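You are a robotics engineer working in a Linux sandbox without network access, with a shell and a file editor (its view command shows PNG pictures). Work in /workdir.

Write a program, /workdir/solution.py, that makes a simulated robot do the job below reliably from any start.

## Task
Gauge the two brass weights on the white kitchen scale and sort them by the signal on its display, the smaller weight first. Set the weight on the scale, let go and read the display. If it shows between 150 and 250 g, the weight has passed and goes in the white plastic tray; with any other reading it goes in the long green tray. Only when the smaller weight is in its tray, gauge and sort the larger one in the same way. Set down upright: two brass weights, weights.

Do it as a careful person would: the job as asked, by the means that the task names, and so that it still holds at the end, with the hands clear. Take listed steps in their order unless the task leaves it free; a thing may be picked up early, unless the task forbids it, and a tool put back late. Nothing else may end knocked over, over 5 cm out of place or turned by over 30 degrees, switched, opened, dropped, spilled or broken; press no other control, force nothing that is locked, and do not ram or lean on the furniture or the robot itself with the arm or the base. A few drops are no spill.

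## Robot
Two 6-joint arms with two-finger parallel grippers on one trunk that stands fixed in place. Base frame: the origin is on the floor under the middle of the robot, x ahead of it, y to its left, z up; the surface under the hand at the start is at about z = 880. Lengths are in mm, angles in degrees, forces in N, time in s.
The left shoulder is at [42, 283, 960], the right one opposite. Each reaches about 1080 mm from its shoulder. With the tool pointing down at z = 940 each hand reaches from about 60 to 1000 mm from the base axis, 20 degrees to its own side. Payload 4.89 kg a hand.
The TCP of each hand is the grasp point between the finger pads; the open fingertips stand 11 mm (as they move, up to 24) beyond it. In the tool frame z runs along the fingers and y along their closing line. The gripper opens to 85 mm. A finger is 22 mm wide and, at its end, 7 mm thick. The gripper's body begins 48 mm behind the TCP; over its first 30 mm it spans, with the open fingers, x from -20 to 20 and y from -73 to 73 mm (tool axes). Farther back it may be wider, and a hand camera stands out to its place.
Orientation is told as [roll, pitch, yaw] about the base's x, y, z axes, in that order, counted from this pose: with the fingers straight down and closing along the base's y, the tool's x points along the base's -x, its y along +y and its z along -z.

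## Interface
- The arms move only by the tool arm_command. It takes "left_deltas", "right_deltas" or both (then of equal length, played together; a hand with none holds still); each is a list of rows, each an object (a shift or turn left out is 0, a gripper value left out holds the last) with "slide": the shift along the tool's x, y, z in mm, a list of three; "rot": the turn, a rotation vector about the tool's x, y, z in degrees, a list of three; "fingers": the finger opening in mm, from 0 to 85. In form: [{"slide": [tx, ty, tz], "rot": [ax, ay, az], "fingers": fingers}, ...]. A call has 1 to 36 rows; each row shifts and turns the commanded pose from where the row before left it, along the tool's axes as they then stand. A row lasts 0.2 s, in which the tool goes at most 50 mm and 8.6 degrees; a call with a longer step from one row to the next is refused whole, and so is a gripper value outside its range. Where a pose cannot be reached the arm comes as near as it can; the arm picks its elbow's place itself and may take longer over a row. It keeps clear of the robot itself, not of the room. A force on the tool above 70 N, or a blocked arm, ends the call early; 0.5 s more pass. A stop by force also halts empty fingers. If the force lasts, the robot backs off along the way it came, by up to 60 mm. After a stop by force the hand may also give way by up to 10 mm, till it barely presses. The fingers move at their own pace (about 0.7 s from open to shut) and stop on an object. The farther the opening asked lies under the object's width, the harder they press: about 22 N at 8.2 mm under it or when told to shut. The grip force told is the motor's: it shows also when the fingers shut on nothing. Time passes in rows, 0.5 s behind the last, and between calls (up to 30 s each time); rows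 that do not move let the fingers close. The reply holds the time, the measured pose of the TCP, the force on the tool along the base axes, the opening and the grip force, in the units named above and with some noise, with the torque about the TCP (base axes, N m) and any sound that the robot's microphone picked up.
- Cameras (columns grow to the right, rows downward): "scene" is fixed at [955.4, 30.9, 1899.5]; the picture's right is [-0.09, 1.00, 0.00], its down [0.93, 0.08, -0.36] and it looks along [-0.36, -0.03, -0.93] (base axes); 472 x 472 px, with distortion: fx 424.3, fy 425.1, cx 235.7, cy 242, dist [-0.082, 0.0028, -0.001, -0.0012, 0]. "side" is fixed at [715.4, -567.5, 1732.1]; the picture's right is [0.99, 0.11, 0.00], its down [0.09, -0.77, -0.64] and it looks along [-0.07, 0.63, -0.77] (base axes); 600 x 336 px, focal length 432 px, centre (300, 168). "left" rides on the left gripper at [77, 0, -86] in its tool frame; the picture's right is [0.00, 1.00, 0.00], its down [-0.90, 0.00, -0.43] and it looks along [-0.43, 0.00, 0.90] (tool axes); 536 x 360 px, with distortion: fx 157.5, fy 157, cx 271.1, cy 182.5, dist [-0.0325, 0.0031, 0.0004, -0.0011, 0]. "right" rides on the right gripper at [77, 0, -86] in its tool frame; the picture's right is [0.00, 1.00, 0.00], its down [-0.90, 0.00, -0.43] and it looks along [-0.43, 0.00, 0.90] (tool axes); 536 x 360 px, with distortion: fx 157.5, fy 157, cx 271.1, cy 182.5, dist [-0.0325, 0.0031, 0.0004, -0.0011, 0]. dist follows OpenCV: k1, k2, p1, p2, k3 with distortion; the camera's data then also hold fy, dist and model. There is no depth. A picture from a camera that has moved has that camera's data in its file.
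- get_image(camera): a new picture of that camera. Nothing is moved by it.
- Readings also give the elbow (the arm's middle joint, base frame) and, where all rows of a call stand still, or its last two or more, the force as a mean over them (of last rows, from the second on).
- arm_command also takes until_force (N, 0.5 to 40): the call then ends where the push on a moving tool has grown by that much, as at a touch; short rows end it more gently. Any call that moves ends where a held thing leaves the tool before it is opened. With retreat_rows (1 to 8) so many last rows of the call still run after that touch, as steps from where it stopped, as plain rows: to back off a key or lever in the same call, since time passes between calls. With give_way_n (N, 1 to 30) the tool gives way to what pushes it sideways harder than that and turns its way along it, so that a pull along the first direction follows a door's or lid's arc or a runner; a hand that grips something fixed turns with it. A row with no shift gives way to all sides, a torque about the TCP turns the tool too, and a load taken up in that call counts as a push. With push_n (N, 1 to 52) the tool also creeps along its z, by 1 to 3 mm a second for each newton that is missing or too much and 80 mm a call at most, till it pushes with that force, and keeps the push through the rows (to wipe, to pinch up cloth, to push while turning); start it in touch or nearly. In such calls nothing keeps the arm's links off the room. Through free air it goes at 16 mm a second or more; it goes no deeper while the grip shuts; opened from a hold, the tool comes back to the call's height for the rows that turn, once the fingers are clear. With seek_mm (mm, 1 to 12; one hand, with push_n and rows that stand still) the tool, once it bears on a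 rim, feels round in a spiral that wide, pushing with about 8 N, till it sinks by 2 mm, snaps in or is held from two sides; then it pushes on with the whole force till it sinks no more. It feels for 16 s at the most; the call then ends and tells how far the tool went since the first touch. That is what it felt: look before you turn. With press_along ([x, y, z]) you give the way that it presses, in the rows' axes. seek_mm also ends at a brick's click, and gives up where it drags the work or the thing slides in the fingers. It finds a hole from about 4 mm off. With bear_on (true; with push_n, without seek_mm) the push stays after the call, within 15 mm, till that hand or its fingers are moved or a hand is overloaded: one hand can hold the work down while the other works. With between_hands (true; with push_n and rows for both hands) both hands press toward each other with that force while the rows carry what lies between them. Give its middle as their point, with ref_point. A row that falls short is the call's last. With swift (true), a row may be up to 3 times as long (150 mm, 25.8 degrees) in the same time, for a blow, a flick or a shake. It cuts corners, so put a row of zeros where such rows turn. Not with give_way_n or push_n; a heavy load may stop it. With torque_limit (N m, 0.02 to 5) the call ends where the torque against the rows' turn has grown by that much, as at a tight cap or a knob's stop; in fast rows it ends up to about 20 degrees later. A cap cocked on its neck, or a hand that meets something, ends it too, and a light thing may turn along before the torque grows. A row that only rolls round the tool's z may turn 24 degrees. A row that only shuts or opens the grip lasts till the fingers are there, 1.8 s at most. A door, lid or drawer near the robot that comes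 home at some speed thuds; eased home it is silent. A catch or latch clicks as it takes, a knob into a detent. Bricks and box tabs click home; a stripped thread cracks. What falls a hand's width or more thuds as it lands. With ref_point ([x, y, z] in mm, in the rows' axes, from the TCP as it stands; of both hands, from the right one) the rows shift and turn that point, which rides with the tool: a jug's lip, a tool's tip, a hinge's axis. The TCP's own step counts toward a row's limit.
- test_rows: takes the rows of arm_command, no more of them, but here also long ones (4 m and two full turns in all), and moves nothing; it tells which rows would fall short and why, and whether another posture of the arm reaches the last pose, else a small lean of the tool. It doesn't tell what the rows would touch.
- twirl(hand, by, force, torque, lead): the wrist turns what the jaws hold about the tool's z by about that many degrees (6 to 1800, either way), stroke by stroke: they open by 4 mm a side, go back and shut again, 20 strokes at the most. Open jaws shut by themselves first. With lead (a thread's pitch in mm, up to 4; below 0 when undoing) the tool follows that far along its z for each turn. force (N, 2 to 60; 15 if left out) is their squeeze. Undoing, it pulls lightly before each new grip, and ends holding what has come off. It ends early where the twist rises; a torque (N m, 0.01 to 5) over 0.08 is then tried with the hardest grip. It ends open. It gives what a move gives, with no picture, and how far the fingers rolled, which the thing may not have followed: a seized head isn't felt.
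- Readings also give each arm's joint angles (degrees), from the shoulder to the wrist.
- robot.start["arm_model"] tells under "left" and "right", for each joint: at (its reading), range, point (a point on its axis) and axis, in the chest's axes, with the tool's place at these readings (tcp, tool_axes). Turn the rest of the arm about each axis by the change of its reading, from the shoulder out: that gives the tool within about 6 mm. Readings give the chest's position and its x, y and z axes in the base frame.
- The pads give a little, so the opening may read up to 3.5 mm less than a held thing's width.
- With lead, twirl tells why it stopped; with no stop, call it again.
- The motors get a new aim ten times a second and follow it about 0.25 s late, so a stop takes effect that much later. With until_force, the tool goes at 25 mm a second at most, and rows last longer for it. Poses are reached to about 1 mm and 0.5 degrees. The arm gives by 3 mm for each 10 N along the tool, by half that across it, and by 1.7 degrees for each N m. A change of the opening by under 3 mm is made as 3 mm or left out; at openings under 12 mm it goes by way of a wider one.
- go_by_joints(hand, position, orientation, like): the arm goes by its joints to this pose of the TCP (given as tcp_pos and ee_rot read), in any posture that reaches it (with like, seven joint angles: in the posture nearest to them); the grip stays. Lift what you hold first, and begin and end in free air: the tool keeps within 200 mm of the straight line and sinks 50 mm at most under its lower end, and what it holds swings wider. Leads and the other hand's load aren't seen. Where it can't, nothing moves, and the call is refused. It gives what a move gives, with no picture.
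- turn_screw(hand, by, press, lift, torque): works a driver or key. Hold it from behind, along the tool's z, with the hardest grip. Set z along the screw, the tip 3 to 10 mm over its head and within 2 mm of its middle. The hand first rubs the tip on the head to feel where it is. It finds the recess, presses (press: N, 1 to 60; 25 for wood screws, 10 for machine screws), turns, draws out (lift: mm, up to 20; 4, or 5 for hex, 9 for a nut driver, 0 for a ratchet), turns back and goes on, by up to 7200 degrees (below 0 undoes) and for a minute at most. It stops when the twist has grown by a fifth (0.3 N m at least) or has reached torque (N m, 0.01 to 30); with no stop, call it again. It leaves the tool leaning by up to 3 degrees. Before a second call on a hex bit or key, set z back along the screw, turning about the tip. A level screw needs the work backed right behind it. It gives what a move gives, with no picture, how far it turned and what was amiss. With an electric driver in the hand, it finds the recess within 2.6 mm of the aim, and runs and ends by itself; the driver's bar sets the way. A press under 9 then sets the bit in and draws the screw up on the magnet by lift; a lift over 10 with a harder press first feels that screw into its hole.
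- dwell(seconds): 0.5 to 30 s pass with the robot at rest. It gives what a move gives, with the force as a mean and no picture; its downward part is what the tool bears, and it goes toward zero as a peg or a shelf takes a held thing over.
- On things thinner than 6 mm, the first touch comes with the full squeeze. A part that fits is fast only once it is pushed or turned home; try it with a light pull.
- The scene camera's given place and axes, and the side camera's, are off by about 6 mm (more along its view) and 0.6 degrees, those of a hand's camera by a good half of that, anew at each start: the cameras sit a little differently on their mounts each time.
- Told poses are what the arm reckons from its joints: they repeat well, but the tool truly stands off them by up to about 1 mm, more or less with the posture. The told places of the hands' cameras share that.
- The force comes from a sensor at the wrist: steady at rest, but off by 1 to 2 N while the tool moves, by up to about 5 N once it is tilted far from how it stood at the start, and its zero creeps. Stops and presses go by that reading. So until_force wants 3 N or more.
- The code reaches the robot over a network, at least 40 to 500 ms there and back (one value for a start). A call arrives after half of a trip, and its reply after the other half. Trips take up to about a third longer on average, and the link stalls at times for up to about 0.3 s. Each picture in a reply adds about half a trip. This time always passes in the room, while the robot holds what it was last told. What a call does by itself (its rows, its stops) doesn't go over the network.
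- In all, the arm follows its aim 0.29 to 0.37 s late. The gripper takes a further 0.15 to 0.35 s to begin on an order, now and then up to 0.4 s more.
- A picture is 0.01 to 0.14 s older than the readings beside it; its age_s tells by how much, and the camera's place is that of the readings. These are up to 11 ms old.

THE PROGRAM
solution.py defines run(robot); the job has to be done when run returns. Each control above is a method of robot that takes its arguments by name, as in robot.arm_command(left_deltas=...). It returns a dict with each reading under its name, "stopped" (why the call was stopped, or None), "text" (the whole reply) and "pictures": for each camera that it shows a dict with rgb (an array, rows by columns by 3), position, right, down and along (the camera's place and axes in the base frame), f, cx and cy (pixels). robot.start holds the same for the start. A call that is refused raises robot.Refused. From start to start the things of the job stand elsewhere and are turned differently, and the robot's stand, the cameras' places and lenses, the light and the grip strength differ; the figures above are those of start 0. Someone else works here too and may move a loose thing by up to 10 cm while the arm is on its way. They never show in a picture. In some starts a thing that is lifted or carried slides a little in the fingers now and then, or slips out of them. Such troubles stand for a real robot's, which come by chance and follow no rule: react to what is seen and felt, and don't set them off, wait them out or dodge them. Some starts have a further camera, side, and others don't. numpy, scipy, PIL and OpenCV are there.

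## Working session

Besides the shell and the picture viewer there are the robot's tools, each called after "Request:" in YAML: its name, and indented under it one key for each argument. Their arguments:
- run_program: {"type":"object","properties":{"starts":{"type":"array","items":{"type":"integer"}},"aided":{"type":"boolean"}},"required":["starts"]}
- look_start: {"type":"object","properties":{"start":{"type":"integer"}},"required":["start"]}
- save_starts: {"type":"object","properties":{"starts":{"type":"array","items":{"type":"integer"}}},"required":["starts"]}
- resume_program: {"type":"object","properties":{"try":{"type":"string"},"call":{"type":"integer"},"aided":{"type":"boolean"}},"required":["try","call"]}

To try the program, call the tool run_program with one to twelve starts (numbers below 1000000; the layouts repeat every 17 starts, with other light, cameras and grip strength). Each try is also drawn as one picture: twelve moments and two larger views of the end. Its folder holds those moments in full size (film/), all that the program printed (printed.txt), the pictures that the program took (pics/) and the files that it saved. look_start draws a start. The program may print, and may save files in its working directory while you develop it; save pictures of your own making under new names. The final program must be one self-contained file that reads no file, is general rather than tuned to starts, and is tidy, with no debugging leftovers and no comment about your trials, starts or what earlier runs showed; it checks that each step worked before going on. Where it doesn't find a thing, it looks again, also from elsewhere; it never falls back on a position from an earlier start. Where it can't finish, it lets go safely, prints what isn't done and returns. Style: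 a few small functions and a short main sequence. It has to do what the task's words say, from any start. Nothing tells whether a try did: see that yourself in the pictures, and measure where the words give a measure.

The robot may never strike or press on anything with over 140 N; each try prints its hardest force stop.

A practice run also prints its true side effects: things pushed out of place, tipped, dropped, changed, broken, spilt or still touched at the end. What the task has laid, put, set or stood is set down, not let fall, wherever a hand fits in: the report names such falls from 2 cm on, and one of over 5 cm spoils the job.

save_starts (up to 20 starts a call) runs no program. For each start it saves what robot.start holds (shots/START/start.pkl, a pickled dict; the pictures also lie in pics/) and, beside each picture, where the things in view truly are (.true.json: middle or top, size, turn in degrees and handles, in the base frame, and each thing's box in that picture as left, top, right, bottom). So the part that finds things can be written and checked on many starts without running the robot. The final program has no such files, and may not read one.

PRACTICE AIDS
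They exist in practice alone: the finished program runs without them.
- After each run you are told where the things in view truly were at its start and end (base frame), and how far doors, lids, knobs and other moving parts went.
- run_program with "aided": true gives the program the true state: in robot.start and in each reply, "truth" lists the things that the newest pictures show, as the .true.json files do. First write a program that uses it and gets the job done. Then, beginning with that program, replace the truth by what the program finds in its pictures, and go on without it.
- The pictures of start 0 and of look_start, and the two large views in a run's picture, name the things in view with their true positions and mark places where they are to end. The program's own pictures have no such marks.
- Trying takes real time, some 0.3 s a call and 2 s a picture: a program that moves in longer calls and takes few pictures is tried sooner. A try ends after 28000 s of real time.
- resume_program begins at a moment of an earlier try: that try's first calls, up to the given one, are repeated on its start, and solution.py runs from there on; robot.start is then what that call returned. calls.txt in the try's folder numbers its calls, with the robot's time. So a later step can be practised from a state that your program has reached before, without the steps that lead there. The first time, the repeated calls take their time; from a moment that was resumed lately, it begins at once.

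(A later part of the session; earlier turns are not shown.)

Request:
run_program:
  starts: [1,2,3,4,5,6,7,8]
  aided: true

```text
start 1: the program ran to its end; ended at 127 s after 94 calls; force stops 0; side effects: none; picture: runs/006_start1/film.png
truly, at the start (base frame, mm): two hundred gram weight middle [579.0, 167.0, 903.0], turned 14.0 degrees; kitchen scale pan top [688.0, -146.0, 898.0], turned -90.0 degrees; tablet tub top [754.0, 234.0, 884.0], turned 35.0 degrees; five hundred gram weight middle [558.0, -280.0, 911.0], turned -6.0 degrees; sponge dish top [925.0, -106.0, 884.0], turned -90.0 degrees; kitchen scale tare button middle [584.0, -201.0, 899.0], slid to -0.0 (shut 0.0, open 2.0); tablet tub middle [754.0, 234.0, 900.0], turned 35.0 degrees; kitchen scale middle [670.0, -146.0, 889.0], turned -90.0 degrees
truly, at the end (base frame, mm): two hundred gram weight middle [754.0, 234.0, 907.0], turned 16.0 degrees; kitchen scale pan top [688.0, -146.0, 898.0], turned -90.0 degrees; tablet tub top [754.0, 234.0, 884.0], turned 35.0 degrees; five hundred gram weight middle [913.0, -177.0, 915.0], turned -7.0 degrees; sponge dish top [925.0, -106.0, 884.0], turned -90.0 degrees; dishwasher power button middle [426.0, 276.0, 795.0], slid to -0.0 (shut 0.0, open 3.0); kitchen scale tare button middle [584.0, -201.0, 899.0], slid to -0.0 (shut 0.0, open 2.0)
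truly, parts that move: kitchen scale tare button slides from 0 (shut) to 2 (open) mm: -0 at the start, -0 to -0 on the way, -0 at the end; dishwasher door turns from 0 (shut) to 89 (open) degrees: -0 at the start, -0 to -0 on the way, -0 at the end; soap dispenser pump slides from 0 (shut) to 13 (open) mm: -0 at the start, -0 to -0 on the way, -0 at the end; dishwasher power button slides from 0 (shut) to 3 (open) mm: -0 at the start, -0 to -0 on the way, -0 at the end
: the force on the tool changed by as much as was asked; the commanded pose now lies on the row's line, as far along as the tool got t 91.1 []
  held down [ 0.  -1.3  2.4] 1 41.6
grip right 68 F [-0.1, -0.1, 0.4] w 68.0 0.1 stop None t 93.0
go right [ 688.  -145.7  996.6] -> [687.7, -145.9, 996.7] [0.2, 0.1, 23.5] F [-0.6, -0.7, 0.3] w 71.9 0.1 stop None t 94.7 []
  now {'name': 'five hundred gram weight', 'centre': [688.0, -147.0, 929.0], 'size': [42.0, 42.0, 61.0], 'yaw': 1.0, 'tilt': 0, 'foot_top_z': [898.0, 959.0]}
go right [ 673. -146.  988.] -> [673.4, -146.2, 987.9] [-0.2, 0.1, -0.1] F [0.4, 0.4, 0.1] w 85.1 0.0 stop None t 96.9 []
go right [ 688. -147. 1028.] -> [687.4, -146.8, 1028.1] [-0.1, -11.6, 23.7] F [0.0, 0.3, -0.5] w 85.1 0.0 stop None t 99.0 []
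go right [ 688.  -147.   986.9] -> [687.6, -146.8, 987.0] [0.0, -11.1, 23.6] F [-0.1, 0.1, 0.7] w 71.9 0.0 stop None t 100.8 []
go right [ 688. -147.  926.] -> [687.9, -146.6, 925.8] [0.0, -11.1, 23.6] F [0.7, -0.4, 0.4] w 71.9 0.0 stop None t 103.3 []
grip right 0 F [-0.6, -0.2, 0.8] w 41.1 34.7 stop None t 106.2
go right [ 688. -147.  946.] -> [688.1, -146.9, 945.0] [0.1, -11.0, 23.6] F [0.2, -0.4, -4.9] w 41.1 34.4 stop None t 107.9 []
  held lift [-0.1 -1.1  3. ] 0 41.1
go right [ 913. -176.  946.] -> [913.0, -176.8, 945.9] [0.1, -11.4, 15.8] F [-1.0, -0.1, -4.4] w 41.1 34.6 stop None t 111.4 []
  held carry [ 0.  -1.2  2.1] 0 41.1
go right [ 913. -176.  926.] -> [913.2, -176.1, 925.9] [0.1, -11.3, 15.8] F [0.0, -0.1, -4.1] w 41.1 34.3 stop None t 113.5 []
  held low [-0.2 -0.9  3.1] 0 41.1
go right [ 913. -176.  904.] -> [912.7, -175.3, 912.0] [0.1, -11.2, 15.9] F [0.2, 0.6, -3.5] w 41.1 34.5 stop stopped in row 14 (right hand): the force on the tool changed by as much as was asked; the commanded pose now lies on the row's line, as far along as the tool got t 117.4 []
  held down [ 0.3 -1.7  3. ] 0 41.1
grip right 68 F [0.5, 0.1, 0.6] w 68.0 0.0 stop None t 119.0
go right [ 912.9 -175.3  982.1] -> [912.8, -175.7, 982.2] [0.1, -11.2, 15.8] F [0.9, 0.4, -0.9] w 71.9 0.1 stop None t 121.4 []
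  now {'name': 'five hundred gram weight', 'centre': [913.0, -177.0, 915.0], 'size': [42.0, 42.0, 61.0], 'yaw': -7.0, 'tilt': 0, 'foot_top_z': [884.0, 945.0]}
go right [ 852.8 -175.7 1030. ] -> [852.6, -175.5, 1029.5] [0.1, -11.3, 15.8] F [0.7, 0.8, -0.2] w 71.9 0.0 stop None t 123.2 []
go right [ 380. -400. 1150.] -> [380.1, -398.7, 1150.8] [0.2, -0.1, 0.2] F [0.0, 0.5, -0.9] w 71.9 0.1 stop None t 126.5 []

start 2: the program ran to its end; ended at 101 s after 110 calls; force stops 0; side effects: tablet tub was pushed out of place; picture: runs/006_start2/film.png
truly, at the start (base frame, mm): two hundred gram weight middle [578.0, 375.0, 903.0], turned -41.0 degrees; kitchen scale pan top [738.0, 69.0, 898.0], turned -90.0 degrees; tablet tub top [749.0, 243.0, 884.0], turned -2.0 degrees; five hundred gram weight middle [573.0, -86.0, 911.0], turned -161.0 degrees; sponge dish top [986.0, 51.0, 884.0], turned 86.0 degrees; tablet tub middle [749.0, 243.0, 900.0], turned -2.0 degrees; kitchen scale tare button middle [634.0, 14.0, 899.0], slid to -0.0 (shut 0.0, open 2.0); kitchen scale middle [720.0, 69.0, 889.0], turned -90.0 degrees
truly, at the end (base frame, mm): two hundred gram weight middle [815.0, 255.0, 907.0], turned -55.0 degrees; kitchen scale pan top [752.0, 101.0, 898.0], turned -106.0 degrees; tablet tub top [819.0, 258.0, 884.0], turned -8.0 degrees; five hundred gram weight middle [979.0, 121.0, 915.0], turned -122.0 degrees; sponge dish top [986.0, 51.0, 884.0], turned 86.0 degrees; dishwasher power button middle [476.0, 326.0, 795.0], slid to -0.0 (shut 0.0, open 3.0)
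truly, parts that move: kitchen scale tare button slides from 0 (shut) to 2 (open) mm: -0 at the start, -0 to -0 on the way, -0 at the end; dishwasher power button slides from 0 (shut) to 3 (open) mm: -0 at the start, -0 to -0 on the way, -0 at the end; dishwasher start button slides from 0 (shut) to 3 (open) mm: -0 at the start, -0 to -0 on the way, -0 at the end; soap dispenser pump slides from 0 (shut) to 13 (open) mm: -0 at the start, -0 to -0 on the way, -0 at the end
2 stop stopped in row 4 (left hand): the force on the tool changed by as much as was asked; the commanded pose now lies on the row's line, as far along as the tool got t 73.9 []
  held down [  0.4  -0.8 -10.5] 0 41.6
grip left 68 F [-0.4, -0.2, 0.4] w 68.0 0.1 stop None t 75.2
go left [ 751.6  100.8 1009.5] -> [752.0, 100.9, 1009.3] [0.0, -0.2, -24.5] F [0.3, 0.3, -0.4] w 71.9 0.0 stop None t 76.4 []
  now {'name': 'five hundred gram weight', 'centre': [752.0, 100.0, 929.0], 'size': [42.0, 42.0, 61.0], 'yaw': -128.0, 'tilt': 0, 'foot_top_z': [898.0, 959.0]}
go left [737. 101. 988.] -> [736.5, 101.1, 988.1] [-0.3, 0.1, -0.1] F [0.3, 0.0, 0.6] w 85.1 0.1 stop None t 78.0 []
go left [ 752.  100. 1028.] -> [752.3, 100.1, 1028.7] [0.2, -27.9, -25.0] F [0.7, -1.9, 0.2] w 85.1 0.0 stop None t 80.0 []
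go left [752.  100.  986.9] -> [752.2, 99.7, 986.3] [0.2, -27.9, -25.0] F [0.2, -1.9, -0.4] w 71.9 0.1 stop None t 81.2 []
go left [752. 100. 926.] -> [752.5, 99.8, 925.9] [0.2, -27.9, -25.0] F [0.6, -2.1, 0.6] w 71.9 0.2 stop None t 83.1 []
grip left 0 F [0.8, -3.3, 0.8] w 41.6 34.8 stop None t 84.7
go left [752. 100. 946.] -> [751.7, 100.5, 945.3] [0.2, -27.8, -25.0] F [0.6, -1.6, -4.9] w 41.6 35.0 stop None t 85.9 []
  held lift [-0.7 -0.5  2.7] 0 41.6
go left [978.9 121.7 946. ] -> [978.7, 122.3, 946.9] [0.0, -28.1, -18.0] F [0.9, -1.3, -4.7] w 41.6 35.0 stop None t 88.7 []
  held carry [ 0.3 -1.3  2.1] 0 41.6
go left [978.9 121.7 926. ] -> [978.9, 120.5, 925.8] [0.0, -28.1, -18.1] F [0.2, -1.5, -4.7] w 41.6 34.4 stop None t 89.9 []
  held low [ 0.1 -0.5  2.2] 0 41.6
go left [978.9 121.7 904. ] -> [979.3, 122.0, 912.4] [0.1, -28.0, -18.1] F [0.5, -2.2, -2.7] w 41.6 34.5 stop stopped in row 13 (left hand): the force on the tool changed by as much as was asked; the commanded pose now lies on the row's line, as far along as the tool got t 93.2 []
  held down [-0.3 -1.   2.6] 0 41.6
grip left 68 F [0.7, -1.6, -0.2] w 68.0 0.0 stop None t 94.5
go left [979.3 122.2 982.4] -> [979.4, 122.1, 982.2] [-0.2, -28.4, -17.9] F [0.6, -2.1, -0.1] w 71.9 0.1 stop None t 96.3 []
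  now {'name': 'five hundred gram weight', 'centre': [979.0, 121.0, 915.0], 'size': [42.0, 42.0, 61.0], 'yaw': -122.0, 'tilt': 0, 'foot_top_z': [884.0, 945.0]}
go left [ 919.4  122.1 1030. ] -> [919.6, 121.6, 1030.1] [-0.2, -28.6, -17.9] F [0.7, -1.5, 0.2] w 71.9 0.0 stop None t 97.5 []
go left [ 380.  400. 1150.] -> [379.7, 398.2, 1154.2] [0.2, 0.1, 0.2] F [0.1, -0.6, 0.4] w 71.9 0.1 stop None t 101.1 []

start 3: the program ran to its end; ended at 102 s after 90 calls; force stops 0; side effects: none; picture: runs/006_start3/film.png
truly, at the start (base frame, mm): two hundred gram weight middle [556.0, 309.0, 903.0], turned 48.0 degrees; kitchen scale pan top [671.0, 20.0, 898.0], turned -90.0 degrees; tablet tub top [675.0, 255.0, 884.0], turned 95.0 degrees; five hundred gram weight middle [552.0, -124.0, 911.0], turned -155.0 degrees; sponge dish top [908.0, 60.0, 884.0], turned -90.0 degrees; kitchen scale tare button middle [567.0, -35.0, 899.0], slid to -0.0 (shut 0.0, open 2.0); tablet tub middle [675.0, 255.0, 900.0], turned 95.0 degrees; kitchen scale middle [653.0, 20.0, 889.0], turned -90.0 degrees
truly, at the end (base frame, mm): two hundred gram weight middle [694.0, 224.0, 907.0], turned 45.0 degrees; kitchen scale pan top [671.0, 20.0, 898.0], turned -90.0 degrees; tablet tub top [693.0, 225.0, 884.0], turned 106.0 degrees; five hundred gram weight middle [895.0, 130.0, 915.0], turned -127.0 degrees; sponge dish top [908.0, 60.0, 884.0], turned -90.0 degrees; dishwasher power button middle [476.0, 326.0, 795.0], slid to -0.0 (shut 0.0, open 3.0); tablet tub middle [693.0, 225.0, 900.0], turned 106.0 degrees
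truly, parts that move: kitchen scale tare button slides from 0 (shut) to 2 (open) mm: -0 at the start, -0 to -0 on the way, -0 at the end; dishwasher power button slides from 0 (shut) to 3 (open) mm: -0 at the start, -0 to -0 on the way, -0 at the end; dishwasher start button slides from 0 (shut) to 3 (open) mm: -0 at the start, -0 to -0 on the way, -0 at the end; dishwasher door turns from 0 (shut) to 89 (open) degrees: -0 at the start, -0 to -0 on the way, -0 at the end; soap dispenser pump slides from 0 (shut) to 13 (open) mm: -0 at the start, -0 to -0 on the way, -0 at the end
.1] w 41.6 32.3 stop stopped in row 13 (left hand): the force on the tool changed by as much as was asked; the commanded pose now lies on the row's line, as far along as the tool got t 68.7 []
  held down [ 0.  -0.1  3.1] 0 41.6
grip left 68 F [-0.1, -0.4, 0.8] w 68.0 0.1 stop None t 70.3
go left [671.   20.1 995.9] -> [670.6, 20.1, 996.0] [0.1, -0.1, -33.4] F [-0.1, -0.4, -0.3] w 72.0 0.1 stop None t 71.8 []
  now {'name': 'five hundred gram weight', 'centre': [671.0, 20.0, 929.0], 'size': [42.0, 42.0, 61.0], 'yaw': -141.0, 'tilt': 0, 'foot_top_z': [898.0, 959.0]}
go left [656.  20. 988.] -> [656.2, 19.9, 988.2] [0.1, -0.1, 0.1] F [1.2, -0.1, 0.4] w 85.3 0.1 stop None t 73.9 []
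go left [ 671.   20. 1028.] -> [671.3, 19.8, 1027.5] [-0.3, -10.4, -33.2] F [-1.2, -0.1, 0.3] w 85.3 0.0 stop None t 76.1 []
go left [671.   20.  986.9] -> [670.8, 20.1, 986.9] [-0.2, -10.9, -33.2] F [-0.5, 0.1, 1.0] w 72.0 0.1 stop None t 77.6 []
go left [671.  20. 926.] -> [671.0, 19.9, 926.5] [-0.2, -10.9, -33.2] F [-0.8, 0.4, 1.0] w 72.0 0.1 stop None t 79.8 []
grip left 0 F [-0.9, 0.9, 0.8] w 41.6 31.6 stop None t 82.4
go left [671.  20. 946.] -> [671.3, 20.3, 945.5] [-0.1, -10.9, -33.2] F [-0.5, 0.1, -4.6] w 41.6 31.3 stop None t 83.9 []
  held lift [-0.3 -0.3  2.5] 0 41.6
go left [896. 130. 946.] -> [896.0, 130.3, 946.8] [0.2, -10.6, -19.2] F [-0.8, 0.3, -4.5] w 41.6 31.9 stop None t 87.2 []
  held carry [-1.  -0.3  2.2] 0 41.6
go left [896. 130. 926.] -> [896.2, 129.9, 925.8] [0.2, -10.6, -19.2] F [-0.4, 0.7, -4.0] w 41.6 31.2 stop None t 88.9 []
  held low [-0.2  0.1  2.2] 0 41.6
go left [896. 130. 904.] -> [895.7, 130.2, 912.2] [0.1, -10.7, -19.2] F [-0.9, 0.0, -0.7] w 41.6 31.4 stop stopped in row 13 (left hand): the force on the tool changed by as much as was asked; the commanded pose now lies on the row's line, as far along as the tool got t 92.5 []
  held down [-0.7 -0.2  2.8] 0 41.6
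grip left 68 F [-0.8, 0.5, 0.7] w 68.0 0.1 stop None t 94.2
go left [895.7 130.2 982.3] -> [895.0, 130.3, 982.1] [0.1, -10.6, -19.2] F [-0.5, 0.2, -0.3] w 72.0 0.0 stop None t 96.3 []
  now {'name': 'five hundred gram weight', 'centre': [895.0, 130.0, 915.0], 'size': [42.0, 42.0, 61.0], 'yaw': -127.0, 'tilt': 0, 'foot_top_z': [884.0, 945.0]}
go left [ 835.   130.3 1030. ] -> [835.0, 129.6, 1029.6] [0.2, -10.7, -19.2] F [-0.9, 0.4, -0.1] w 72.0 0.0 stop None t 97.8 []
go left [ 380.  400. 1150.] -> [379.9, 398.3, 1150.9] [0.0, -0.3, 0.2] F [-0.3, -0.1, 0.4] w 72.0 0.1 stop None t 101.2 []

start 4: the program ran to its end; ended at 101 s after 94 calls; force stops 0; side effects: none; picture: runs/006_start4/film.png
truly, at the start (base frame, mm): two hundred gram weight middle [539.0, -53.0, 903.0], turned -74.0 degrees; kitchen scale pan top [638.0, -223.0, 898.0], turned -90.0 degrees; tablet tub top [569.0, 140.0, 884.0], turned 76.0 degrees; five hundred gram weight middle [520.0, -423.0, 911.0], turned -90.0 degrees; sponge dish top [875.0, -183.0, 884.0], turned -90.0 degrees; kitchen scale tare button middle [534.0, -278.0, 899.0], slid to -0.0 (shut 0.0, open 2.0); kitchen scale middle [620.0, -223.0, 889.0], turned -90.0 degrees; tablet tub middle [569.0, 140.0, 900.0], turned 76.0 degrees; sponge dish middle [875.0, -183.0, 887.0], turned -90.0 degrees
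truly, at the end (base frame, mm): two hundred gram weight middle [569.0, 139.0, 907.0], turned -63.0 degrees; kitchen scale pan top [638.0, -223.0, 898.0], turned -90.0 degrees; tablet tub top [569.0, 140.0, 884.0], turned 76.0 degrees; five hundred gram weight middle [863.0, -253.0, 915.0], turned -87.0 degrees; sponge dish top [875.0, -183.0, 884.0], turned -90.0 degrees; kitchen scale tare button middle [534.0, -278.0, 899.0], slid to -0.0 (shut 0.0, open 2.0); dishwasher power button middle [376.0, 276.0, 795.0], slid to -0.0 (shut 0.0, open 3.0); kitchen scale middle [620.0, -223.0, 889.0], turned -90.0 degrees; tablet tub middle [569.0, 140.0, 900.0], turned 76.0 degrees
truly, parts that move: kitchen scale tare button slides from 0 (shut) to 2 (open) mm: -0 at the start, -0 to -0 on the way, -0 at the end; soap dispenser pump slides from 0 (shut) to 13 (open) mm: -0 at the start, -0 to -0 on the way, -0 at the end; dishwasher power button slides from 0 (shut) to 3 (open) mm: -0 at the start, -0 to -0 on the way, -0 at the end
 (right hand): the force on the tool changed by as much as was asked; the commanded pose now lies on the row's line, as far along as the tool got t 69.9 []
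  held down [-0.7  0.2  3.3] 0 41.1
grip right 68 F [-0.3, -0.1, 0.4] w 68.9 0.1 stop None t 71.4
go right [ 637.7 -222.1  995.8] -> [637.4, -222.2, 995.9] [-0.1, -0.1, 18.7] F [-0.3, 0.0, -0.6] w 72.8 0.0 stop None t 73.3 []
  now {'name': 'five hundred gram weight', 'centre': [637.0, -222.0, 929.0], 'size': [42.0, 42.0, 61.0], 'yaw': -80.0, 'tilt': 0, 'foot_top_z': [898.0, 959.0]}
go right [ 623. -223.  988.] -> [623.0, -222.9, 988.6] [-0.1, -0.1, 0.3] F [-0.1, 0.2, -0.2] w 85.1 0.1 stop None t 74.8 []
go right [ 637. -222. 1028.] -> [638.0, -221.4, 1027.8] [0.1, 0.4, 19.0] F [-0.8, 0.3, -0.5] w 85.1 0.1 stop None t 76.4 []
go right [ 637.  -222.   986.9] -> [636.8, -222.7, 986.4] [0.2, 0.0, 19.0] F [-0.5, -0.2, 0.2] w 72.4 0.2 stop None t 78.3 []
go right [ 637. -222.  926.] -> [636.9, -221.6, 925.8] [0.2, 0.0, 19.0] F [0.0, -0.1, -0.3] w 72.4 0.0 stop None t 80.4 []
grip right 0 F [0.8, 0.1, 0.0] w 41.1 27.1 stop None t 82.8
go right [ 637. -222.  946.] -> [637.1, -221.7, 945.8] [0.1, -0.1, 19.0] F [-0.4, 0.0, -5.3] w 41.1 27.7 stop None t 84.2 []
  held lift [-0.1 -0.3  2.2] 0 41.1
go right [ 863. -253.  946.] -> [863.5, -254.0, 946.5] [-0.3, -0.2, 11.7] F [-1.2, 0.3, -5.4] w 41.1 27.7 stop None t 87.2 []
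  held carry [0.5 0.  2.5] 0 41.1
go right [ 863. -253.  926.] -> [862.6, -253.3, 925.6] [-0.3, -0.2, 11.7] F [-0.2, 0.3, -5.1] w 41.1 27.4 stop None t 88.7 []
  held low [0.4 0.3 2.4] 0 41.1
go right [ 863. -253.  904.] -> [862.9, -252.7, 912.2] [-0.2, -0.2, 11.7] F [-0.4, 0.2, -2.8] w 41.1 27.3 stop stopped in row 13 (right hand): the force on the tool changed by as much as was asked; the commanded pose now lies on the row's line, as far along as the tool got t 92.1 []
  held down [ 0.1 -0.3  2.8] 0 41.1
grip right 68 F [0.0, 0.0, -0.3] w 68.9 0.1 stop None t 93.6
go right [ 862.9 -252.7  982.3] -> [862.9, -252.7, 982.3] [-0.2, -0.2, 11.7] F [-0.1, 0.5, -0.8] w 72.8 0.1 stop None t 95.6 []
  now {'name': 'five hundred gram weight', 'centre': [863.0, -253.0, 915.0], 'size': [42.0, 42.0, 61.0], 'yaw': -87.0, 'tilt': 0, 'foot_top_z': [884.0, 945.0]}
go right [ 802.9 -252.7 1030. ] -> [802.7, -253.7, 1029.3] [-0.3, -0.3, 11.7] F [0.5, -0.4, -0.8] w 72.8 0.0 stop None t 96.9 []
go right [ 380. -400. 1150.] -> [380.8, -398.8, 1152.2] [0.0, 0.1, -0.1] F [0.1, 0.7, -0.8] w 72.8 0.1 stop None t 100.7 []

start 5: the program ran to its end; ended at 106 s after 96 calls; force stops 0; side effects: none; picture: runs/006_start5/film.png
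truly, at the start (base frame, mm): two hundred gram weight middle [470.0, 198.0, 903.0], turned 116.0 degrees; kitchen scale pan top [623.0, -30.0, 898.0], turned -90.0 degrees; tablet tub top [653.0, 241.0, 884.0], turned -82.0 degrees; five hundred gram weight middle [480.0, -309.0, 911.0], turned 103.0 degrees; sponge dish top [908.0, -190.0, 884.0], turned 158.0 degrees; tablet tub middle [653.0, 241.0, 900.0], turned -82.0 degrees; kitchen scale tare button middle [519.0, -85.0, 899.0], slid to -0.0 (shut 0.0, open 2.0); kitchen scale middle [605.0, -30.0, 889.0], turned -90.0 degrees; tasting spoon middle [920.0, 273.0, 1027.0], turned 160.0 degrees; pastry spatula middle [945.0, 223.0, 1022.0], turned -110.0 degrees
truly, at the end (base frame, mm): two hundred gram weight middle [654.0, 241.0, 907.0], turned 131.0 degrees; kitchen scale pan top [623.0, -30.0, 898.0], turned -90.0 degrees; tablet tub top [653.0, 241.0, 884.0], turned -82.0 degrees; five hundred gram weight middle [839.0, -175.0, 915.0], turned 105.0 degrees; sponge dish top [908.0, -190.0, 884.0], turned 158.0 degrees; dishwasher power button middle [426.0, 276.0, 795.0], slid to -0.0 (shut 0.0, open 3.0); tablet tub middle [653.0, 241.0, 900.0], turned -82.0 degrees; kitchen scale tare button middle [519.0, -85.0, 899.0], slid to -0.0 (shut 0.0, open 2.0)
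truly, parts that move: kitchen scale tare button slides from 0 (shut) to 2 (open) mm: -0 at the start, -0 to -0 on the way, -0 at the end; dishwasher power button slides from 0 (shut) to 3 (open) mm: -0 at the start, -0 to -0 on the way, -0 at the end; dishwasher start button slides from 0 (shut) to 3 (open) mm: -0 at the start, -0 to -0 on the way, -0 at the end; dishwasher door turns from 0 (shut) to 89 (open) degrees: -0 at the start, -0 to -0 on the way, -0 at the end; soap dispenser pump slides from 0 (shut) to 13 (open) mm: -0 at the start, -0 to -0 on the way, -0 at the end
pped in row 13 (right hand): the force on the tool changed by as much as was asked; the commanded pose now lies on the row's line, as far along as the tool got t 74.7 []
  held down [-0.3  0.2  3. ] 0 41.6
grip right 68 F [0.6, -0.6, 0.7] w 67.9 0.1 stop None t 76.1
go right [622.3 -30.3 996. ] -> [622.0, -29.8, 995.9] [0.3, 0.1, 34.5] F [-0.3, -0.7, -0.5] w 72.1 0.1 stop None t 78.2 []
  now {'name': 'five hundred gram weight', 'centre': [622.0, -30.0, 929.0], 'size': [42.0, 42.0, 61.0], 'yaw': 123.0, 'tilt': 0, 'foot_top_z': [898.0, 959.0]}
go right [608. -30. 988.] -> [607.9, -30.0, 987.2] [0.1, -0.3, 0.0] F [0.2, -0.5, 0.0] w 85.0 0.0 stop None t 80.2 []
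go right [ 622.  -30. 1028.] -> [622.2, -30.1, 1028.6] [0.1, -0.1, 34.6] F [0.2, 0.0, -0.3] w 85.0 0.0 stop None t 82.2 []
go right [622.  -30.  986.9] -> [621.6, -29.7, 987.2] [-0.2, 0.4, 35.0] F [0.1, -0.1, 0.3] w 72.1 0.0 stop None t 83.7 []
go right [622. -30. 926.] -> [622.1, -29.9, 925.2] [-0.2, 0.4, 35.0] F [-0.3, -0.2, 0.5] w 72.1 0.1 stop None t 85.9 []
grip right 0 F [-0.9, 0.0, 1.1] w 41.6 26.6 stop None t 88.0
go right [622. -30. 946.] -> [622.5, -30.0, 946.0] [-0.2, 0.4, 35.0] F [-0.1, -0.3, -5.2] w 41.6 26.3 stop None t 89.4 []
  held lift [-0.5  0.   3. ] 0 41.6
go right [ 838.6 -174.9  946. ] -> [837.7, -176.2, 945.3] [0.4, -0.2, 17.5] F [-0.2, 0.0, -4.0] w 41.6 26.5 stop None t 92.6 []
  held carry [0.3 0.2 2.7] 1 41.6
go right [ 838.6 -174.9  926. ] -> [838.6, -174.3, 925.6] [0.4, -0.2, 17.5] F [0.0, -0.6, -4.5] w 41.6 27.0 stop None t 94.3 []
  held low [ 0.4 -0.7  3.4] 1 41.6
go right [ 838.6 -174.9  904. ] -> [838.5, -174.6, 911.8] [0.3, -0.2, 17.5] F [0.3, 0.2, -2.2] w 41.6 27.1 stop stopped in row 14 (right hand): the force on the tool changed by as much as was asked; the commanded pose now lies on the row's line, as far along as the tool got t 97.9 []
  held down [ 0.5 -0.4  3.2] 1 41.6
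grip right 68 F [-0.2, 0.3, -0.2] w 67.9 0.1 stop None t 99.3
go right [ 838.5 -174.7  981.9] -> [838.7, -174.8, 981.3] [0.3, -0.2, 17.5] F [0.0, -0.3, -0.1] w 72.1 0.0 stop None t 100.8 []
  now {'name': 'five hundred gram weight', 'centre': [839.0, -175.0, 915.0], 'size': [42.0, 42.0, 61.0], 'yaw': 105.0, 'tilt': 0, 'foot_top_z': [884.0, 945.0]}
go right [ 778.7 -174.8 1030. ] -> [778.9, -174.8, 1030.2] [0.3, -0.3, 17.5] F [0.1, -0.4, -0.1] w 72.1 0.1 stop None t 102.2 []
go right [ 380. -400. 1150.] -> [379.9, -397.7, 1151.6] [-0.2, 0.2, 0.0] F [-0.4, 0.6, 0.1] w 72.1 0.0 stop None t 105.4 []

start 6: the program ran to its end; ended at 118 s after 98 calls; force stops 0; side effects: none; picture: runs/006_start6/film.png
truly, at the start (base frame, mm): two hundred gram weight middle [568.0, 107.0, 903.0], turned -173.0 degrees; kitchen scale pan top [688.0, -145.0, 898.0], turned -90.0 degrees; tablet tub top [586.0, 256.0, 884.0], turned -72.0 degrees; five hundred gram weight middle [567.0, -275.0, 911.0], turned 125.0 degrees; sponge dish top [927.0, -115.0, 884.0], turned 83.0 degrees; kitchen scale tare button middle [584.0, -200.0, 899.0], slid to -0.0 (shut 0.0, open 2.0); kitchen scale middle [670.0, -145.0, 889.0], turned -90.0 degrees; tablet tub middle [586.0, 256.0, 900.0], turned -72.0 degrees; dishwasher power button middle [426.0, 276.0, 795.0], slid to -0.0 (shut 0.0, open 3.0)
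truly, at the end (base frame, mm): two hundred gram weight middle [587.0, 256.0, 907.0], turned -159.0 degrees; kitchen scale pan top [688.0, -145.0, 898.0], turned -90.0 degrees; tablet tub top [586.0, 256.0, 884.0], turned -72.0 degrees; five hundred gram weight middle [907.0, -183.0, 915.0], turned 124.0 degrees; sponge dish top [927.0, -115.0, 884.0], turned 83.0 degrees; tablet tub middle [586.0, 256.0, 900.0], turned -72.0 degrees; dishwasher power button middle [426.0, 276.0, 795.0], slid to -0.0 (shut 0.0, open 3.0); kitchen scale tare button middle [584.0, -200.0, 899.0], slid to -0.0 (shut 0.0, open 2.0)
truly, parts that move: kitchen scale tare button slides from 0 (shut) to 2 (open) mm: -0 at the start, -0 to -0 on the way, -0 at the end; dishwasher power button slides from 0 (shut) to 3 (open) mm: -0 at the start, -0 to -0 on the way, -0 at the end; dishwasher door turns from 0 (shut) to 89 (open) degrees: -0 at the start, -0 to -0 on the way, -0 at the end; soap dispenser pump slides from 0 (shut) to 13 (open) mm: -0 at the start, -0 to -0 on the way, -0 at the end
 (right hand): the force on the tool changed by as much as was asked; the commanded pose now lies on the row's line, as far along as the tool got t 86.6 []
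  held down [ 0.5 -0.3  2.7] 1 41.5
grip right 68 F [0.0, -0.1, 0.6] w 68.0 0.1 stop None t 88.0
go right [ 688.4 -144.6  996.3] -> [688.2, -145.0, 996.7] [-0.2, 0.2, 23.4] F [-0.3, 0.6, -0.1] w 72.1 0.1 stop None t 89.5 []
  now {'name': 'five hundred gram weight', 'centre': [688.0, -145.0, 929.0], 'size': [42.0, 42.0, 61.0], 'yaw': 132.0, 'tilt': 0, 'foot_top_z': [898.0, 959.0]}
go right [ 673. -145.  988.] -> [673.1, -144.9, 987.7] [0.1, 0.0, 0.2] F [0.5, 0.5, 0.9] w 84.7 0.2 stop None t 91.5 []
go right [ 688. -145. 1028.] -> [687.7, -145.4, 1028.1] [0.0, -9.4, 23.7] F [-0.1, 0.3, -0.6] w 84.7 0.1 stop None t 93.4 []
go right [ 688.  -145.   986.9] -> [688.2, -144.8, 986.3] [0.0, -9.3, 23.7] F [-0.2, 0.2, 0.3] w 72.1 0.1 stop None t 95.0 []
go right [ 688. -145.  926.] -> [687.7, -144.9, 926.7] [0.0, -9.4, 23.7] F [-0.2, 0.1, 0.4] w 72.1 0.2 stop None t 97.3 []
grip right 0 F [-1.6, -0.5, 1.8] w 41.5 44.1 stop None t 99.4
go right [ 688. -145.  946.] -> [687.9, -145.0, 945.3] [0.0, -9.3, 23.7] F [0.0, 0.4, -4.8] w 41.5 43.7 stop None t 100.9 []
  held lift [0.1 0.  1.7] 0 41.5
go right [ 906.6 -183.   946. ] -> [907.1, -183.2, 946.0] [0.2, -9.2, 15.5] F [-0.2, 0.1, -4.6] w 41.5 43.6 stop None t 103.9 []
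  held carry [0.9 0.2 2. ] 0 41.5
go right [ 906.6 -183.   926. ] -> [906.1, -183.1, 925.8] [0.2, -9.2, 15.5] F [0.5, 0.2, -4.6] w 41.5 44.4 stop None t 105.7 []
  held low [0.9 0.1 2.2] 0 41.5
go right [ 906.6 -183.   904. ] -> [906.8, -182.8, 912.7] [0.1, -9.2, 15.5] F [-0.3, 0.4, -1.4] w 41.5 44.0 stop stopped in row 13 (right hand): the force on the tool changed by as much as was asked; the commanded pose now lies on the row's line, as far along as the tool got t 109.2 []
  held down [ 0.2 -0.2  2.3] 0 41.5
grip right 68 F [0.1, 0.2, 0.4] w 68.0 0.0 stop None t 110.9
go right [ 906.8 -182.9  982.7] -> [906.7, -183.1, 982.5] [0.1, -9.2, 15.5] F [0.2, -0.1, 0.0] w 72.1 0.0 stop None t 112.4 []
  now {'name': 'five hundred gram weight', 'centre': [907.0, -183.0, 915.0], 'size': [42.0, 42.0, 61.0], 'yaw': 124.0, 'tilt': 0, 'foot_top_z': [884.0, 945.0]}
go right [ 846.7 -183.1 1030. ] -> [845.9, -183.3, 1029.7] [0.1, -9.3, 15.5] F [-0.5, 0.1, -0.3] w 72.1 0.1 stop None t 113.9 []
go right [ 380. -400. 1150.] -> [380.7, -400.2, 1150.7] [0.1, -0.2, 0.0] F [0.1, 0.7, 0.1] w 72.1 0.0 stop None t 117.3 []

start 7: the program ran to its end; ended at 126 s after 94 calls; force stops 0; side effects: none; picture: runs/006_start7/film.png
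truly, at the start (base frame, mm): two hundred gram weight middle [607.0, -57.0, 903.0], turned -177.0 degrees; kitchen scale pan top [688.0, -175.0, 898.0], turned -90.0 degrees; tablet tub top [705.0, 276.0, 884.0], turned -180.0 degrees; five hundred gram weight middle [568.0, -305.0, 911.0], turned 53.0 degrees; sponge dish top [936.0, -191.0, 884.0], turned 94.0 degrees; kitchen scale tare button middle [584.0, -230.0, 899.0], slid to -0.0 (shut 0.0, open 2.0); kitchen scale middle [670.0, -175.0, 889.0], turned -90.0 degrees; tablet tub middle [705.0, 276.0, 900.0], turned -180.0 degrees
truly, at the end (base frame, mm): two hundred gram weight middle [705.0, 276.0, 907.0], turned -159.0 degrees; kitchen scale pan top [688.0, -175.0, 898.0], turned -90.0 degrees; tablet tub top [705.0, 276.0, 884.0], turned -179.0 degrees; five hundred gram weight middle [929.0, -261.0, 915.0], turned 51.0 degrees; sponge dish top [936.0, -191.0, 884.0], turned 94.0 degrees; kitchen scale tare button middle [584.0, -230.0, 899.0], slid to -0.0 (shut 0.0, open 2.0); dishwasher power button middle [426.0, 276.0, 795.0], slid to -0.0 (shut 0.0, open 3.0); tablet tub middle [705.0, 276.0, 900.0], turned -179.0 degrees; kitchen scale middle [670.0, -175.0, 889.0], turned -90.0 degrees
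truly, parts that move: kitchen scale tare button slides from 0 (shut) to 2 (open) mm: -0 at the start, -0 to -0 on the way, -0 at the end; soap dispenser pump slides from 0 (shut) to 13 (open) mm: -0 at the start, -0 to -0 on the way, -0 at the end; dishwasher power button slides from 0 (shut) to 3 (open) mm: -0 at the start, -0 to -0 on the way, -0 at the end
 force on the tool changed by as much as was asked; the commanded pose now lies on the row's line, as far along as the tool got t 91.4 []
  held down [-0.3 -0.2  2.8] 0 41.5
grip right 68 F [0.6, 0.1, 0.1] w 67.9 0.0 stop None t 93.1
go right [ 688.5 -175.   996.2] -> [687.6, -175.0, 996.7] [0.1, -0.1, 21.3] F [0.9, 0.7, -0.9] w 71.9 0.1 stop None t 94.8 []
  now {'name': 'five hundred gram weight', 'centre': [688.0, -175.0, 929.0], 'size': [42.0, 42.0, 61.0], 'yaw': 62.0, 'tilt': 0, 'foot_top_z': [898.0, 959.0]}
go right [ 673. -175.  988.] -> [673.2, -175.0, 987.4] [0.1, -0.1, -0.1] F [0.2, -0.6, -0.3] w 84.7 0.0 stop None t 97.0 []
go right [ 688. -175. 1028.] -> [687.6, -174.7, 1028.3] [-0.1, -10.1, 21.4] F [0.9, 0.0, -0.9] w 84.7 0.1 stop None t 99.1 []
go right [ 688.  -175.   986.9] -> [687.9, -174.9, 986.5] [0.2, -10.4, 21.3] F [0.5, 0.3, -0.3] w 71.9 0.1 stop None t 100.8 []
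go right [ 688. -175.  926.] -> [688.7, -175.4, 926.5] [0.2, -10.4, 21.3] F [1.0, 0.7, -0.7] w 71.9 0.0 stop None t 103.3 []
grip right 0 F [1.0, -0.2, -0.7] w 41.5 38.5 stop None t 105.4
go right [ 688. -175.  946.] -> [688.0, -175.3, 944.9] [0.2, -10.4, 21.3] F [1.5, 1.1, -6.4] w 41.5 39.0 stop None t 107.1 []
  held lift [0.  0.3 2.1] 0 41.5
go right [ 928.9 -261.7  946. ] -> [929.3, -261.2, 947.2] [0.1, -10.4, 10.6] F [0.6, -0.4, -4.6] w 41.5 38.9 stop None t 110.6 []
  held carry [-0.3  0.2  1.8] 0 41.5
go right [ 928.9 -261.7  926. ] -> [928.5, -262.3, 925.2] [0.1, -10.4, 10.6] F [0.3, 1.1, -5.4] w 41.5 38.9 stop None t 112.9 []
  held low [0.5 0.3 1.8] 0 41.5
go right [ 928.9 -261.7  904. ] -> [929.3, -261.6, 912.5] [0.1, -10.4, 10.6] F [0.1, 0.2, -2.8] w 41.5 39.1 stop stopped in row 13 (right hand): the force on the tool changed by as much as was asked; the commanded pose now lies on the row's line, as far along as the tool got t 116.7 []
  held down [-0.3  0.6  2.5] 0 41.5
grip right 68 F [0.3, 0.8, -0.9] w 67.9 0.0 stop None t 118.2
go right [ 929.3 -261.6  982.6] -> [929.6, -261.4, 982.3] [-0.2, -10.2, 10.7] F [0.2, -0.1, -0.8] w 71.9 0.0 stop None t 119.9 []
  now {'name': 'five hundred gram weight', 'centre': [929.0, -261.0, 915.0], 'size': [42.0, 42.0, 61.0], 'yaw': 51.0, 'tilt': 0, 'foot_top_z': [884.0, 945.0]}
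go right [ 869.6 -261.4 1030. ] -> [869.1, -261.4, 1030.6] [-0.2, -10.3, 10.7] F [0.6, -0.6, 0.1] w 71.9 0.1 stop None t 121.8 []
go right [ 380. -400. 1150.] -> [380.3, -398.6, 1150.3] [0.0, 0.1, -0.3] F [0.4, 0.1, -0.3] w 71.9 0.0 stop None t 125.9 []

start 8: the program ran to its end; ended at 140 s after 94 calls; force stops 0; side effects: none; picture: runs/006_start8/film.png
truly, at the start (base frame, mm): two hundred gram weight middle [565.0, 72.0, 903.0], turned -136.0 degrees; kitchen scale pan top [738.0, -86.0, 898.0], turned -90.0 degrees; tablet tub top [710.0, 246.0, 884.0], turned 51.0 degrees; five hundred gram weight middle [581.0, -264.0, 911.0], turned 75.0 degrees; sponge dish top [980.0, -84.0, 884.0], turned -98.0 degrees; kitchen scale tare button middle [634.0, -141.0, 899.0], slid to -0.0 (shut 0.0, open 2.0); tablet tub middle [710.0, 246.0, 900.0], turned 51.0 degrees; kitchen scale middle [720.0, -86.0, 889.0], turned -90.0 degrees
truly, at the end (base frame, mm): two hundred gram weight middle [711.0, 245.0, 907.0], turned -132.0 degrees; kitchen scale pan top [738.0, -86.0, 898.0], turned -90.0 degrees; tablet tub top [710.0, 246.0, 884.0], turned 51.0 degrees; five hundred gram weight middle [959.0, -153.0, 915.0], turned 75.0 degrees; sponge dish top [980.0, -84.0, 884.0], turned -98.0 degrees; dishwasher power button middle [476.0, 276.0, 795.0], slid to -0.0 (shut 0.0, open 3.0); kitchen scale tare button middle [634.0, -141.0, 899.0], slid to -0.0 (shut 0.0, open 2.0); tablet tub middle [710.0, 246.0, 900.0], turned 51.0 degrees
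truly, parts that move: kitchen scale tare button slides from 0 (shut) to 2 (open) mm: -0 at the start, -0 to -0 on the way, -0 at the end; dishwasher start button slides from 0 (shut) to 3 (open) mm: -0 at the start, -0 to -0 on the way, -0 at the end; dishwasher door turns from 0 (shut) to 89 (open) degrees: -0 at the start, -0 to -0 on the way, -0 at the end; soap dispenser pump slides from 0 (shut) to 13 (open) mm: -0 at the start, -0 to -0 on the way, -0 at the end; dishwasher power button slides from 0 (shut) to 3 (open) mm: -0 at the start, -0 to -0 on the way, -0 at the end
 (right hand): the force on the tool changed by as much as was asked; the commanded pose now lies on the row's line, as far along as the tool got t 99.2 []
  held down [ 0.2 -0.8  2.8] 1 41.8
grip right 68 F [-0.5, 0.1, 0.2] w 68.0 0.0 stop None t 101.1
go right [737.8 -86.1 996.2] -> [737.7, -86.1, 996.4] [-0.1, 0.2, 26.0] F [0.1, 0.1, -0.6] w 72.0 0.1 stop None t 103.7 []
  now {'name': 'five hundred gram weight', 'centre': [738.0, -87.0, 929.0], 'size': [42.0, 42.0, 61.0], 'yaw': 85.0, 'tilt': 0, 'foot_top_z': [898.0, 959.0]}
go right [723. -86. 988.] -> [723.1, -86.1, 987.6] [0.1, -0.1, -0.3] F [0.0, 0.8, 0.6] w 85.0 0.0 stop None t 106.1 []
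go right [ 738.  -87. 1028.] -> [737.6, -87.3, 1028.4] [-0.1, -23.3, 26.2] F [-0.5, 0.9, -0.7] w 85.0 0.0 stop None t 108.7 []
go right [738.  -87.  986.9] -> [738.0, -86.9, 986.6] [-0.1, -23.2, 26.6] F [-0.2, 1.6, 0.5] w 72.0 0.1 stop None t 111.2 []
go right [738. -87. 926.] -> [737.6, -87.0, 925.4] [-0.1, -23.2, 26.6] F [0.3, 1.3, 0.1] w 72.0 0.1 stop None t 114.0 []
grip right 0 F [-0.8, 0.3, 0.4] w 41.8 37.0 stop None t 117.0
go right [738. -87. 946.] -> [739.0, -86.9, 945.5] [0.0, -23.2, 26.6] F [0.2, 1.6, -4.8] w 41.8 37.1 stop None t 118.9 []
  held lift [ 1.  -0.1  3.5] 0 41.8
go right [ 958.4 -151.6  946. ] -> [957.7, -152.5, 946.7] [0.4, -23.2, 16.4] F [0.0, 0.9, -4.3] w 41.8 36.8 stop None t 122.5 []
  held carry [ 0.3 -0.5  2.3] 0 41.8
go right [ 958.4 -151.6  926. ] -> [958.3, -152.5, 925.5] [0.4, -23.2, 16.5] F [-0.1, 0.8, -3.6] w 41.8 36.5 stop None t 125.0 []
  held low [ 0.7 -0.5  2.5] 0 41.8
go right [ 958.4 -151.6  904. ] -> [958.7, -152.5, 911.8] [0.0, -23.2, 16.6] F [0.1, 1.2, -0.8] w 41.8 36.9 stop stopped in row 14 (right hand): the force on the tool changed by as much as was asked; the commanded pose now lies on the row's line, as far along as the tool got t 129.1 []
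  held down [ 0.3 -0.5  3.2] 0 41.8
grip right 68 F [0.6, 1.1, 0.6] w 68.0 0.0 stop None t 130.9
go right [ 958.7 -152.5  981.8] -> [958.7, -152.0, 981.7] [0.0, -23.2, 16.6] F [0.6, 1.0, -0.4] w 72.0 0.0 stop None t 132.9 []
  now {'name': 'five hundred gram weight', 'centre': [959.0, -153.0, 915.0], 'size': [42.0, 42.0, 61.0], 'yaw': 75.0, 'tilt': 0, 'foot_top_z': [884.0, 945.0]}
go right [ 898.7 -152.  1030. ] -> [898.7, -151.6, 1030.1] [0.0, -23.3, 16.6] F [0.6, 0.2, 0.5] w 72.0 0.0 stop None t 135.0 []
go right [ 380. -400. 1150.] -> [379.6, -397.6, 1150.4] [0.1, 0.1, -0.3] F [0.2, 0.7, 0.4] w 72.0 0.2 stop None t 139.0 []
```

```bash
cd /workdir; grep -E 'MOVED|SLIP|LYING' runs/006_start*/printed.txt | cut -c1-220; echo; sed -n 1,62p runs/006_start2/printed.txt | sed -e 's/: the force on the tool changed.*got//' | grep -v now | cut -c1-150 | sed -n '6,52p'
```

```text
runs/006_start2/printed.txt:MOVED tablet tub top [749.0, 243.0, 884.0] [803.0, 232.0, 884.0] 5.0 over scale
runs/006_start2/printed.txt:MOVED tablet tub [749.0, 243.0, 900.0] [803.0, 232.0, 900.0] 5.0 over scale
runs/006_start2/printed.txt:MOVED kitchen scale pan top [738.0, 68.0, 898.0] [743.0, 80.0, 898.0] -98.0 over scale
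runs/006_start2/printed.txt:MOVED tablet tub top [804.0, 234.0, 884.0] [807.0, 242.0, 884.0] 1.0 over scale
runs/006_start2/printed.txt:MOVED tablet tub [804.0, 234.0, 900.0] [807.0, 242.0, 900.0] 1.0 over scale
runs/006_start2/printed.txt:MOVED kitchen scale tare button [634.0, 13.0, 899.0] [632.0, 40.0, 899.0] None over scale
runs/006_start2/printed.txt:MOVED kitchen scale [720.0, 68.0, 889.0] [725.0, 82.0, 889.0] -98.0 over scale
runs/006_start2/printed.txt:SLIPPED time_s: 55.1
runs/006_start2/printed.txt:MOVED kitchen scale pan top [743.0, 80.0, 898.0] [740.0, 75.0, 899.0] -98.0 gripped five hundred gram weight
runs/006_start2/printed.txt:MOVED kitchen scale tare button [632.0, 40.0, 899.0] [629.0, 35.0, 899.0] None gripped five hundred gram weight
runs/006_start2/printed.txt:MOVED kitchen scale [725.0, 82.0, 889.0] [722.0, 78.0, 890.0] -98.0 gripped five hundred gram weight
runs/006_start2/printed.txt:MOVED kitchen scale pan top [740.0, 76.0, 898.0] [752.0, 101.0, 898.0] -106.0 over scale
runs/006_start2/printed.txt:MOVED tablet tub top [807.0, 242.0, 884.0] [819.0, 258.0, 884.0] -8.0 over scale
runs/006_start2/printed.txt:MOVED tablet tub [807.0, 242.0, 900.0] [819.0, 258.0, 900.0] -8.0 over scale
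runs/006_start2/printed.txt:MOVED kitchen scale tare button [629.0, 38.0, 899.0] [637.0, 77.0, 899.0] None over scale
runs/006_start2/printed.txt:MOVED kitchen scale [722.0, 79.0, 889.0] [735.0, 106.0, 889.0] -106.0 over scale
runs/006_start3/printed.txt:MOVED tablet tub top [675.0, 255.0, 884.0] [693.0, 225.0, 884.0] 106.0 over scale
runs/006_start3/printed.txt:MOVED tablet tub [675.0, 255.0, 900.0] [693.0, 225.0, 900.0] 106.0 over scale
runs/006_start4/printed.txt:MOVED five hundred gram weight [ 520. -423.  880.] [ 516. -358.  880.]
runs/006_start5/printed.txt:MOVED two hundred gram weight [470. 198. 880.] [509. 161. 880.]
runs/006_start6/printed.txt:MOVED two hundred gram weight [ 688. -145.  898.] [ 611. -181.  898.]
runs/006_start7/printed.txt:MOVED kitchen scale pan top [688.0, -175.0, 898.0] [688.0, -172.0, 907.0] -90.0 around two hundred gram weight
runs/006_start7/printed.txt:MOVED kitchen scale tare button [584.0, -230.0, 899.0] [584.0, -226.0, 915.0] None around two hundred gram weight
runs/006_start7/printed.txt:MOVED kitchen scale [670.0, -175.0, 889.0] [670.0, -173.0, 898.0] -90.0 around two hundred gram weight
runs/006_start7/printed.txt:MOVED kitchen scale pan top [688.0, -172.0, 907.0] [688.0, -175.0, 898.0] -90.0 gripped two hundred gram weight
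runs/006_start7/printed.txt:MOVED kitchen scale tare button [584.0, -226.0, 915.0] [584.0, -230.0, 899.0] None gripped two hundred gram weight
runs/006_start7/printed.txt:MOVED kitchen scale [670.0, -173.0, 898.0] [670.0, -175.0, 889.0] -90.0 gripped two hundred gram weight

grip left 0 F [-0.4, -0.9, 0.7] w 30.4 34.3 stop None t 11.8
go left [578. 375. 943.] -> [577.7, 374.6, 942.8] [-0.1, 0.1, -4.9] F [-0.1, -0.4, -1.9] w 30.4 34.6 stop None t 13.1 []
  held lift [ 0.3 -0.6 -1.8] 0 30.4
go left [738.  69. 943.] -> [736.6, 68.8, 942.8] [0.1, 0.0, -27.7] F [0.2, -0.3, -1.5] w 30.4 35.0 stop None t 16.7 []
MOVED tablet tub top [749.0, 243.0, 884.0] [803.0, 232.0, 884.0] 5.0 over scale
MOVED tablet tub [749.0, 243.0, 900.0] [803.0, 232.0, 900.0] 5.0 over scale
  held carry [ 0.4 -0.8 -2.8] 0 30.4
go left [738.  69. 937.] -> [738.5, 68.5, 937.5] [0.1, 0.0, -27.7] F [-0.3, -0.1, -2.0] w 30.4 34.5 stop None t 17.8 []
  held low [-0.5 -0.5 -2.5] 0 30.4
go left [738.  69. 915.] -> [738.6, 68.9, 923.5] [0.1, 0.0, -27.7] F [-0.2, -0.5, -1.3] w 30.4 35.1 stop stopped in row 14 (left hand) t 21.1 []
  held down [-0.6 -0.9 -2.5] 0 30.4
grip left 57 F [-0.1, -0.3, 0.5] w 56.8 0.0 stop None t 22.6
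go left [738.6  68.9 993.5] -> [737.6, 69.0, 993.3] [0.1, -0.2, -27.7] F [0.5, -0.2, -0.2] w 60.7 0.0 stop None t 23.8 []
go left [723.  69. 988.] -> [723.8, 68.8, 988.3] [0.1, -0.3, 0.0] F [1.0, 0.0, -0.3] w 85.1 0.1 stop None t 25.4 []
go left [ 738.   68. 1028.] -> [738.1, 68.5, 1027.3] [0.0, 0.1, -27.5] F [0.2, 0.1, -0.1] w 85.1 0.1 stop None t 27.0 []
go left [738.  68. 971.] -> [737.8, 67.9, 971.3] [0.0, 0.2, -27.5] F [0.1, 0.0, 0.5] w 61.1 0.0 stop None t 28.2 []
go left [738.  68. 923.] -> [738.1, 67.8, 922.8] [0.0, 0.2, -27.5] F [0.3, 0.0, 0.8] w 61.1 0.0 stop None t 29.9 []
grip left 0 F [0.7, -0.1, 0.9] w 30.4 35.0 stop None t 31.5
go left [738.  68. 960.] -> [738.1, 68.0, 960.2] [0.0, 0.2, -27.5] F [-0.3, -0.1, -1.4] w 30.4 34.4 stop None t 32.9 []
  held lift [-0.1 -1.  -2.2] 0 30.4
go left [803. 232. 960.] -> [802.3, 232.2, 959.0] [-0.1, 0.0, -14.1] F [-0.4, -0.6, -0.1] w 30.7 34.8 stop None t 36.2 []
  held carry [ -2.3  -0.2 -20. ] 6 30.7
go left [803. 232. 923.] -> [803.7, 230.9, 927.7] [0.0, -0.1, -14.1] F [-0.8, -1.7, 5.2] w 30.7 34.6 stop None t 37.9 []
  held low [ -2.7   0.1 -19.7] 4 30.7
go left [803. 232. 901.] -> [803.2, 231.2, 926.8] [-0.1, 0.0, -14.1] F [-0.1, -1.2, 0.0] w 30.4 34.6 stop stopped in row 4 (left hand) t 39.2 []
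  held down [ -2.2  -0.2 -19.8] 1 30.4
grip left 57 F [0.4, -0.2, 0.0] w 56.8 0.0 stop None t 41.6
go left [803.2 231.1 997.1] -> [802.7, 231.8, 996.5] [-0.1, 0.0, -14.1] F [0.5, -0.7, 0.1] w 61.7 0.1 stop None t 43.5 []
go left [ 573.  -86. 1010.] -> [573.9, -86.9, 1009.5] [0.1, 0.2, -44.4] F [-0.1, 0.2, -0.3] w 85.1 0.0 stop None t 46.2 []
go left [573.  -86.  968.9] -> [572.7, -85.5, 968.8] [-0.1, -0.2, -44.4] F [0.0, -0.4, 0.0] w 72.3 0.1 stop None t 47.4 []
go left [573. -86. 908.] -> [573.4, -86.1, 907.8] [-0.1, -0.3, -44.4] F [0.6, 0.1, 0.2] w 72.3 0.1 stop None t 49.4 []
grip left 0 F [0.7, -0.4, 3.6] w 41.2 34.9 stop None t 51.6
go left [573. -86. 946.] -> [573.3, -85.8, 945.1] [-0.1, -0.3, -44.7] F [0.3, -0.1, -5.1] w 41.2 35.0 stop None t 53.0 []
  held lift [-1.3 -0.2  1.9] 0 41.2
MOVED kitchen scale pan top [738.0, 68.0, 898.0] [743.0, 80.0, 898.0] -98.0 over scale
MOVED tablet tub top [804.0, 234.0, 884.0] [807.0, 242.0, 884.0] 1.0 over scale
MOVED tablet tub [804.0, 234.0, 900.0] [807.0, 242.0, 900.0] 1.0 over scale
MOVED kitchen scale tare button [634.0, 13.0, 899.0] [632.0, 40.0, 899.0] None over scale
MOVED kitchen scale [720.0, 68.0, 889.0] [725.0, 82.0, 889.0] -98.0 over scale
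  held carry [ -5.4  -2.4 -35.8] 10 25.1
SLIPPED time_s: 55.1
left_tcp_pos: [656.4, -9.6, 949.8]
left_ee_rot: [-0.7, -0.2, -35.7]
left_wrist_force: [-1.5, -2.8, 0.0]
left_moment: [0.01, 0.09, 0.01]
left_grip_width: 25.1
left_finger_force: 35.3
```

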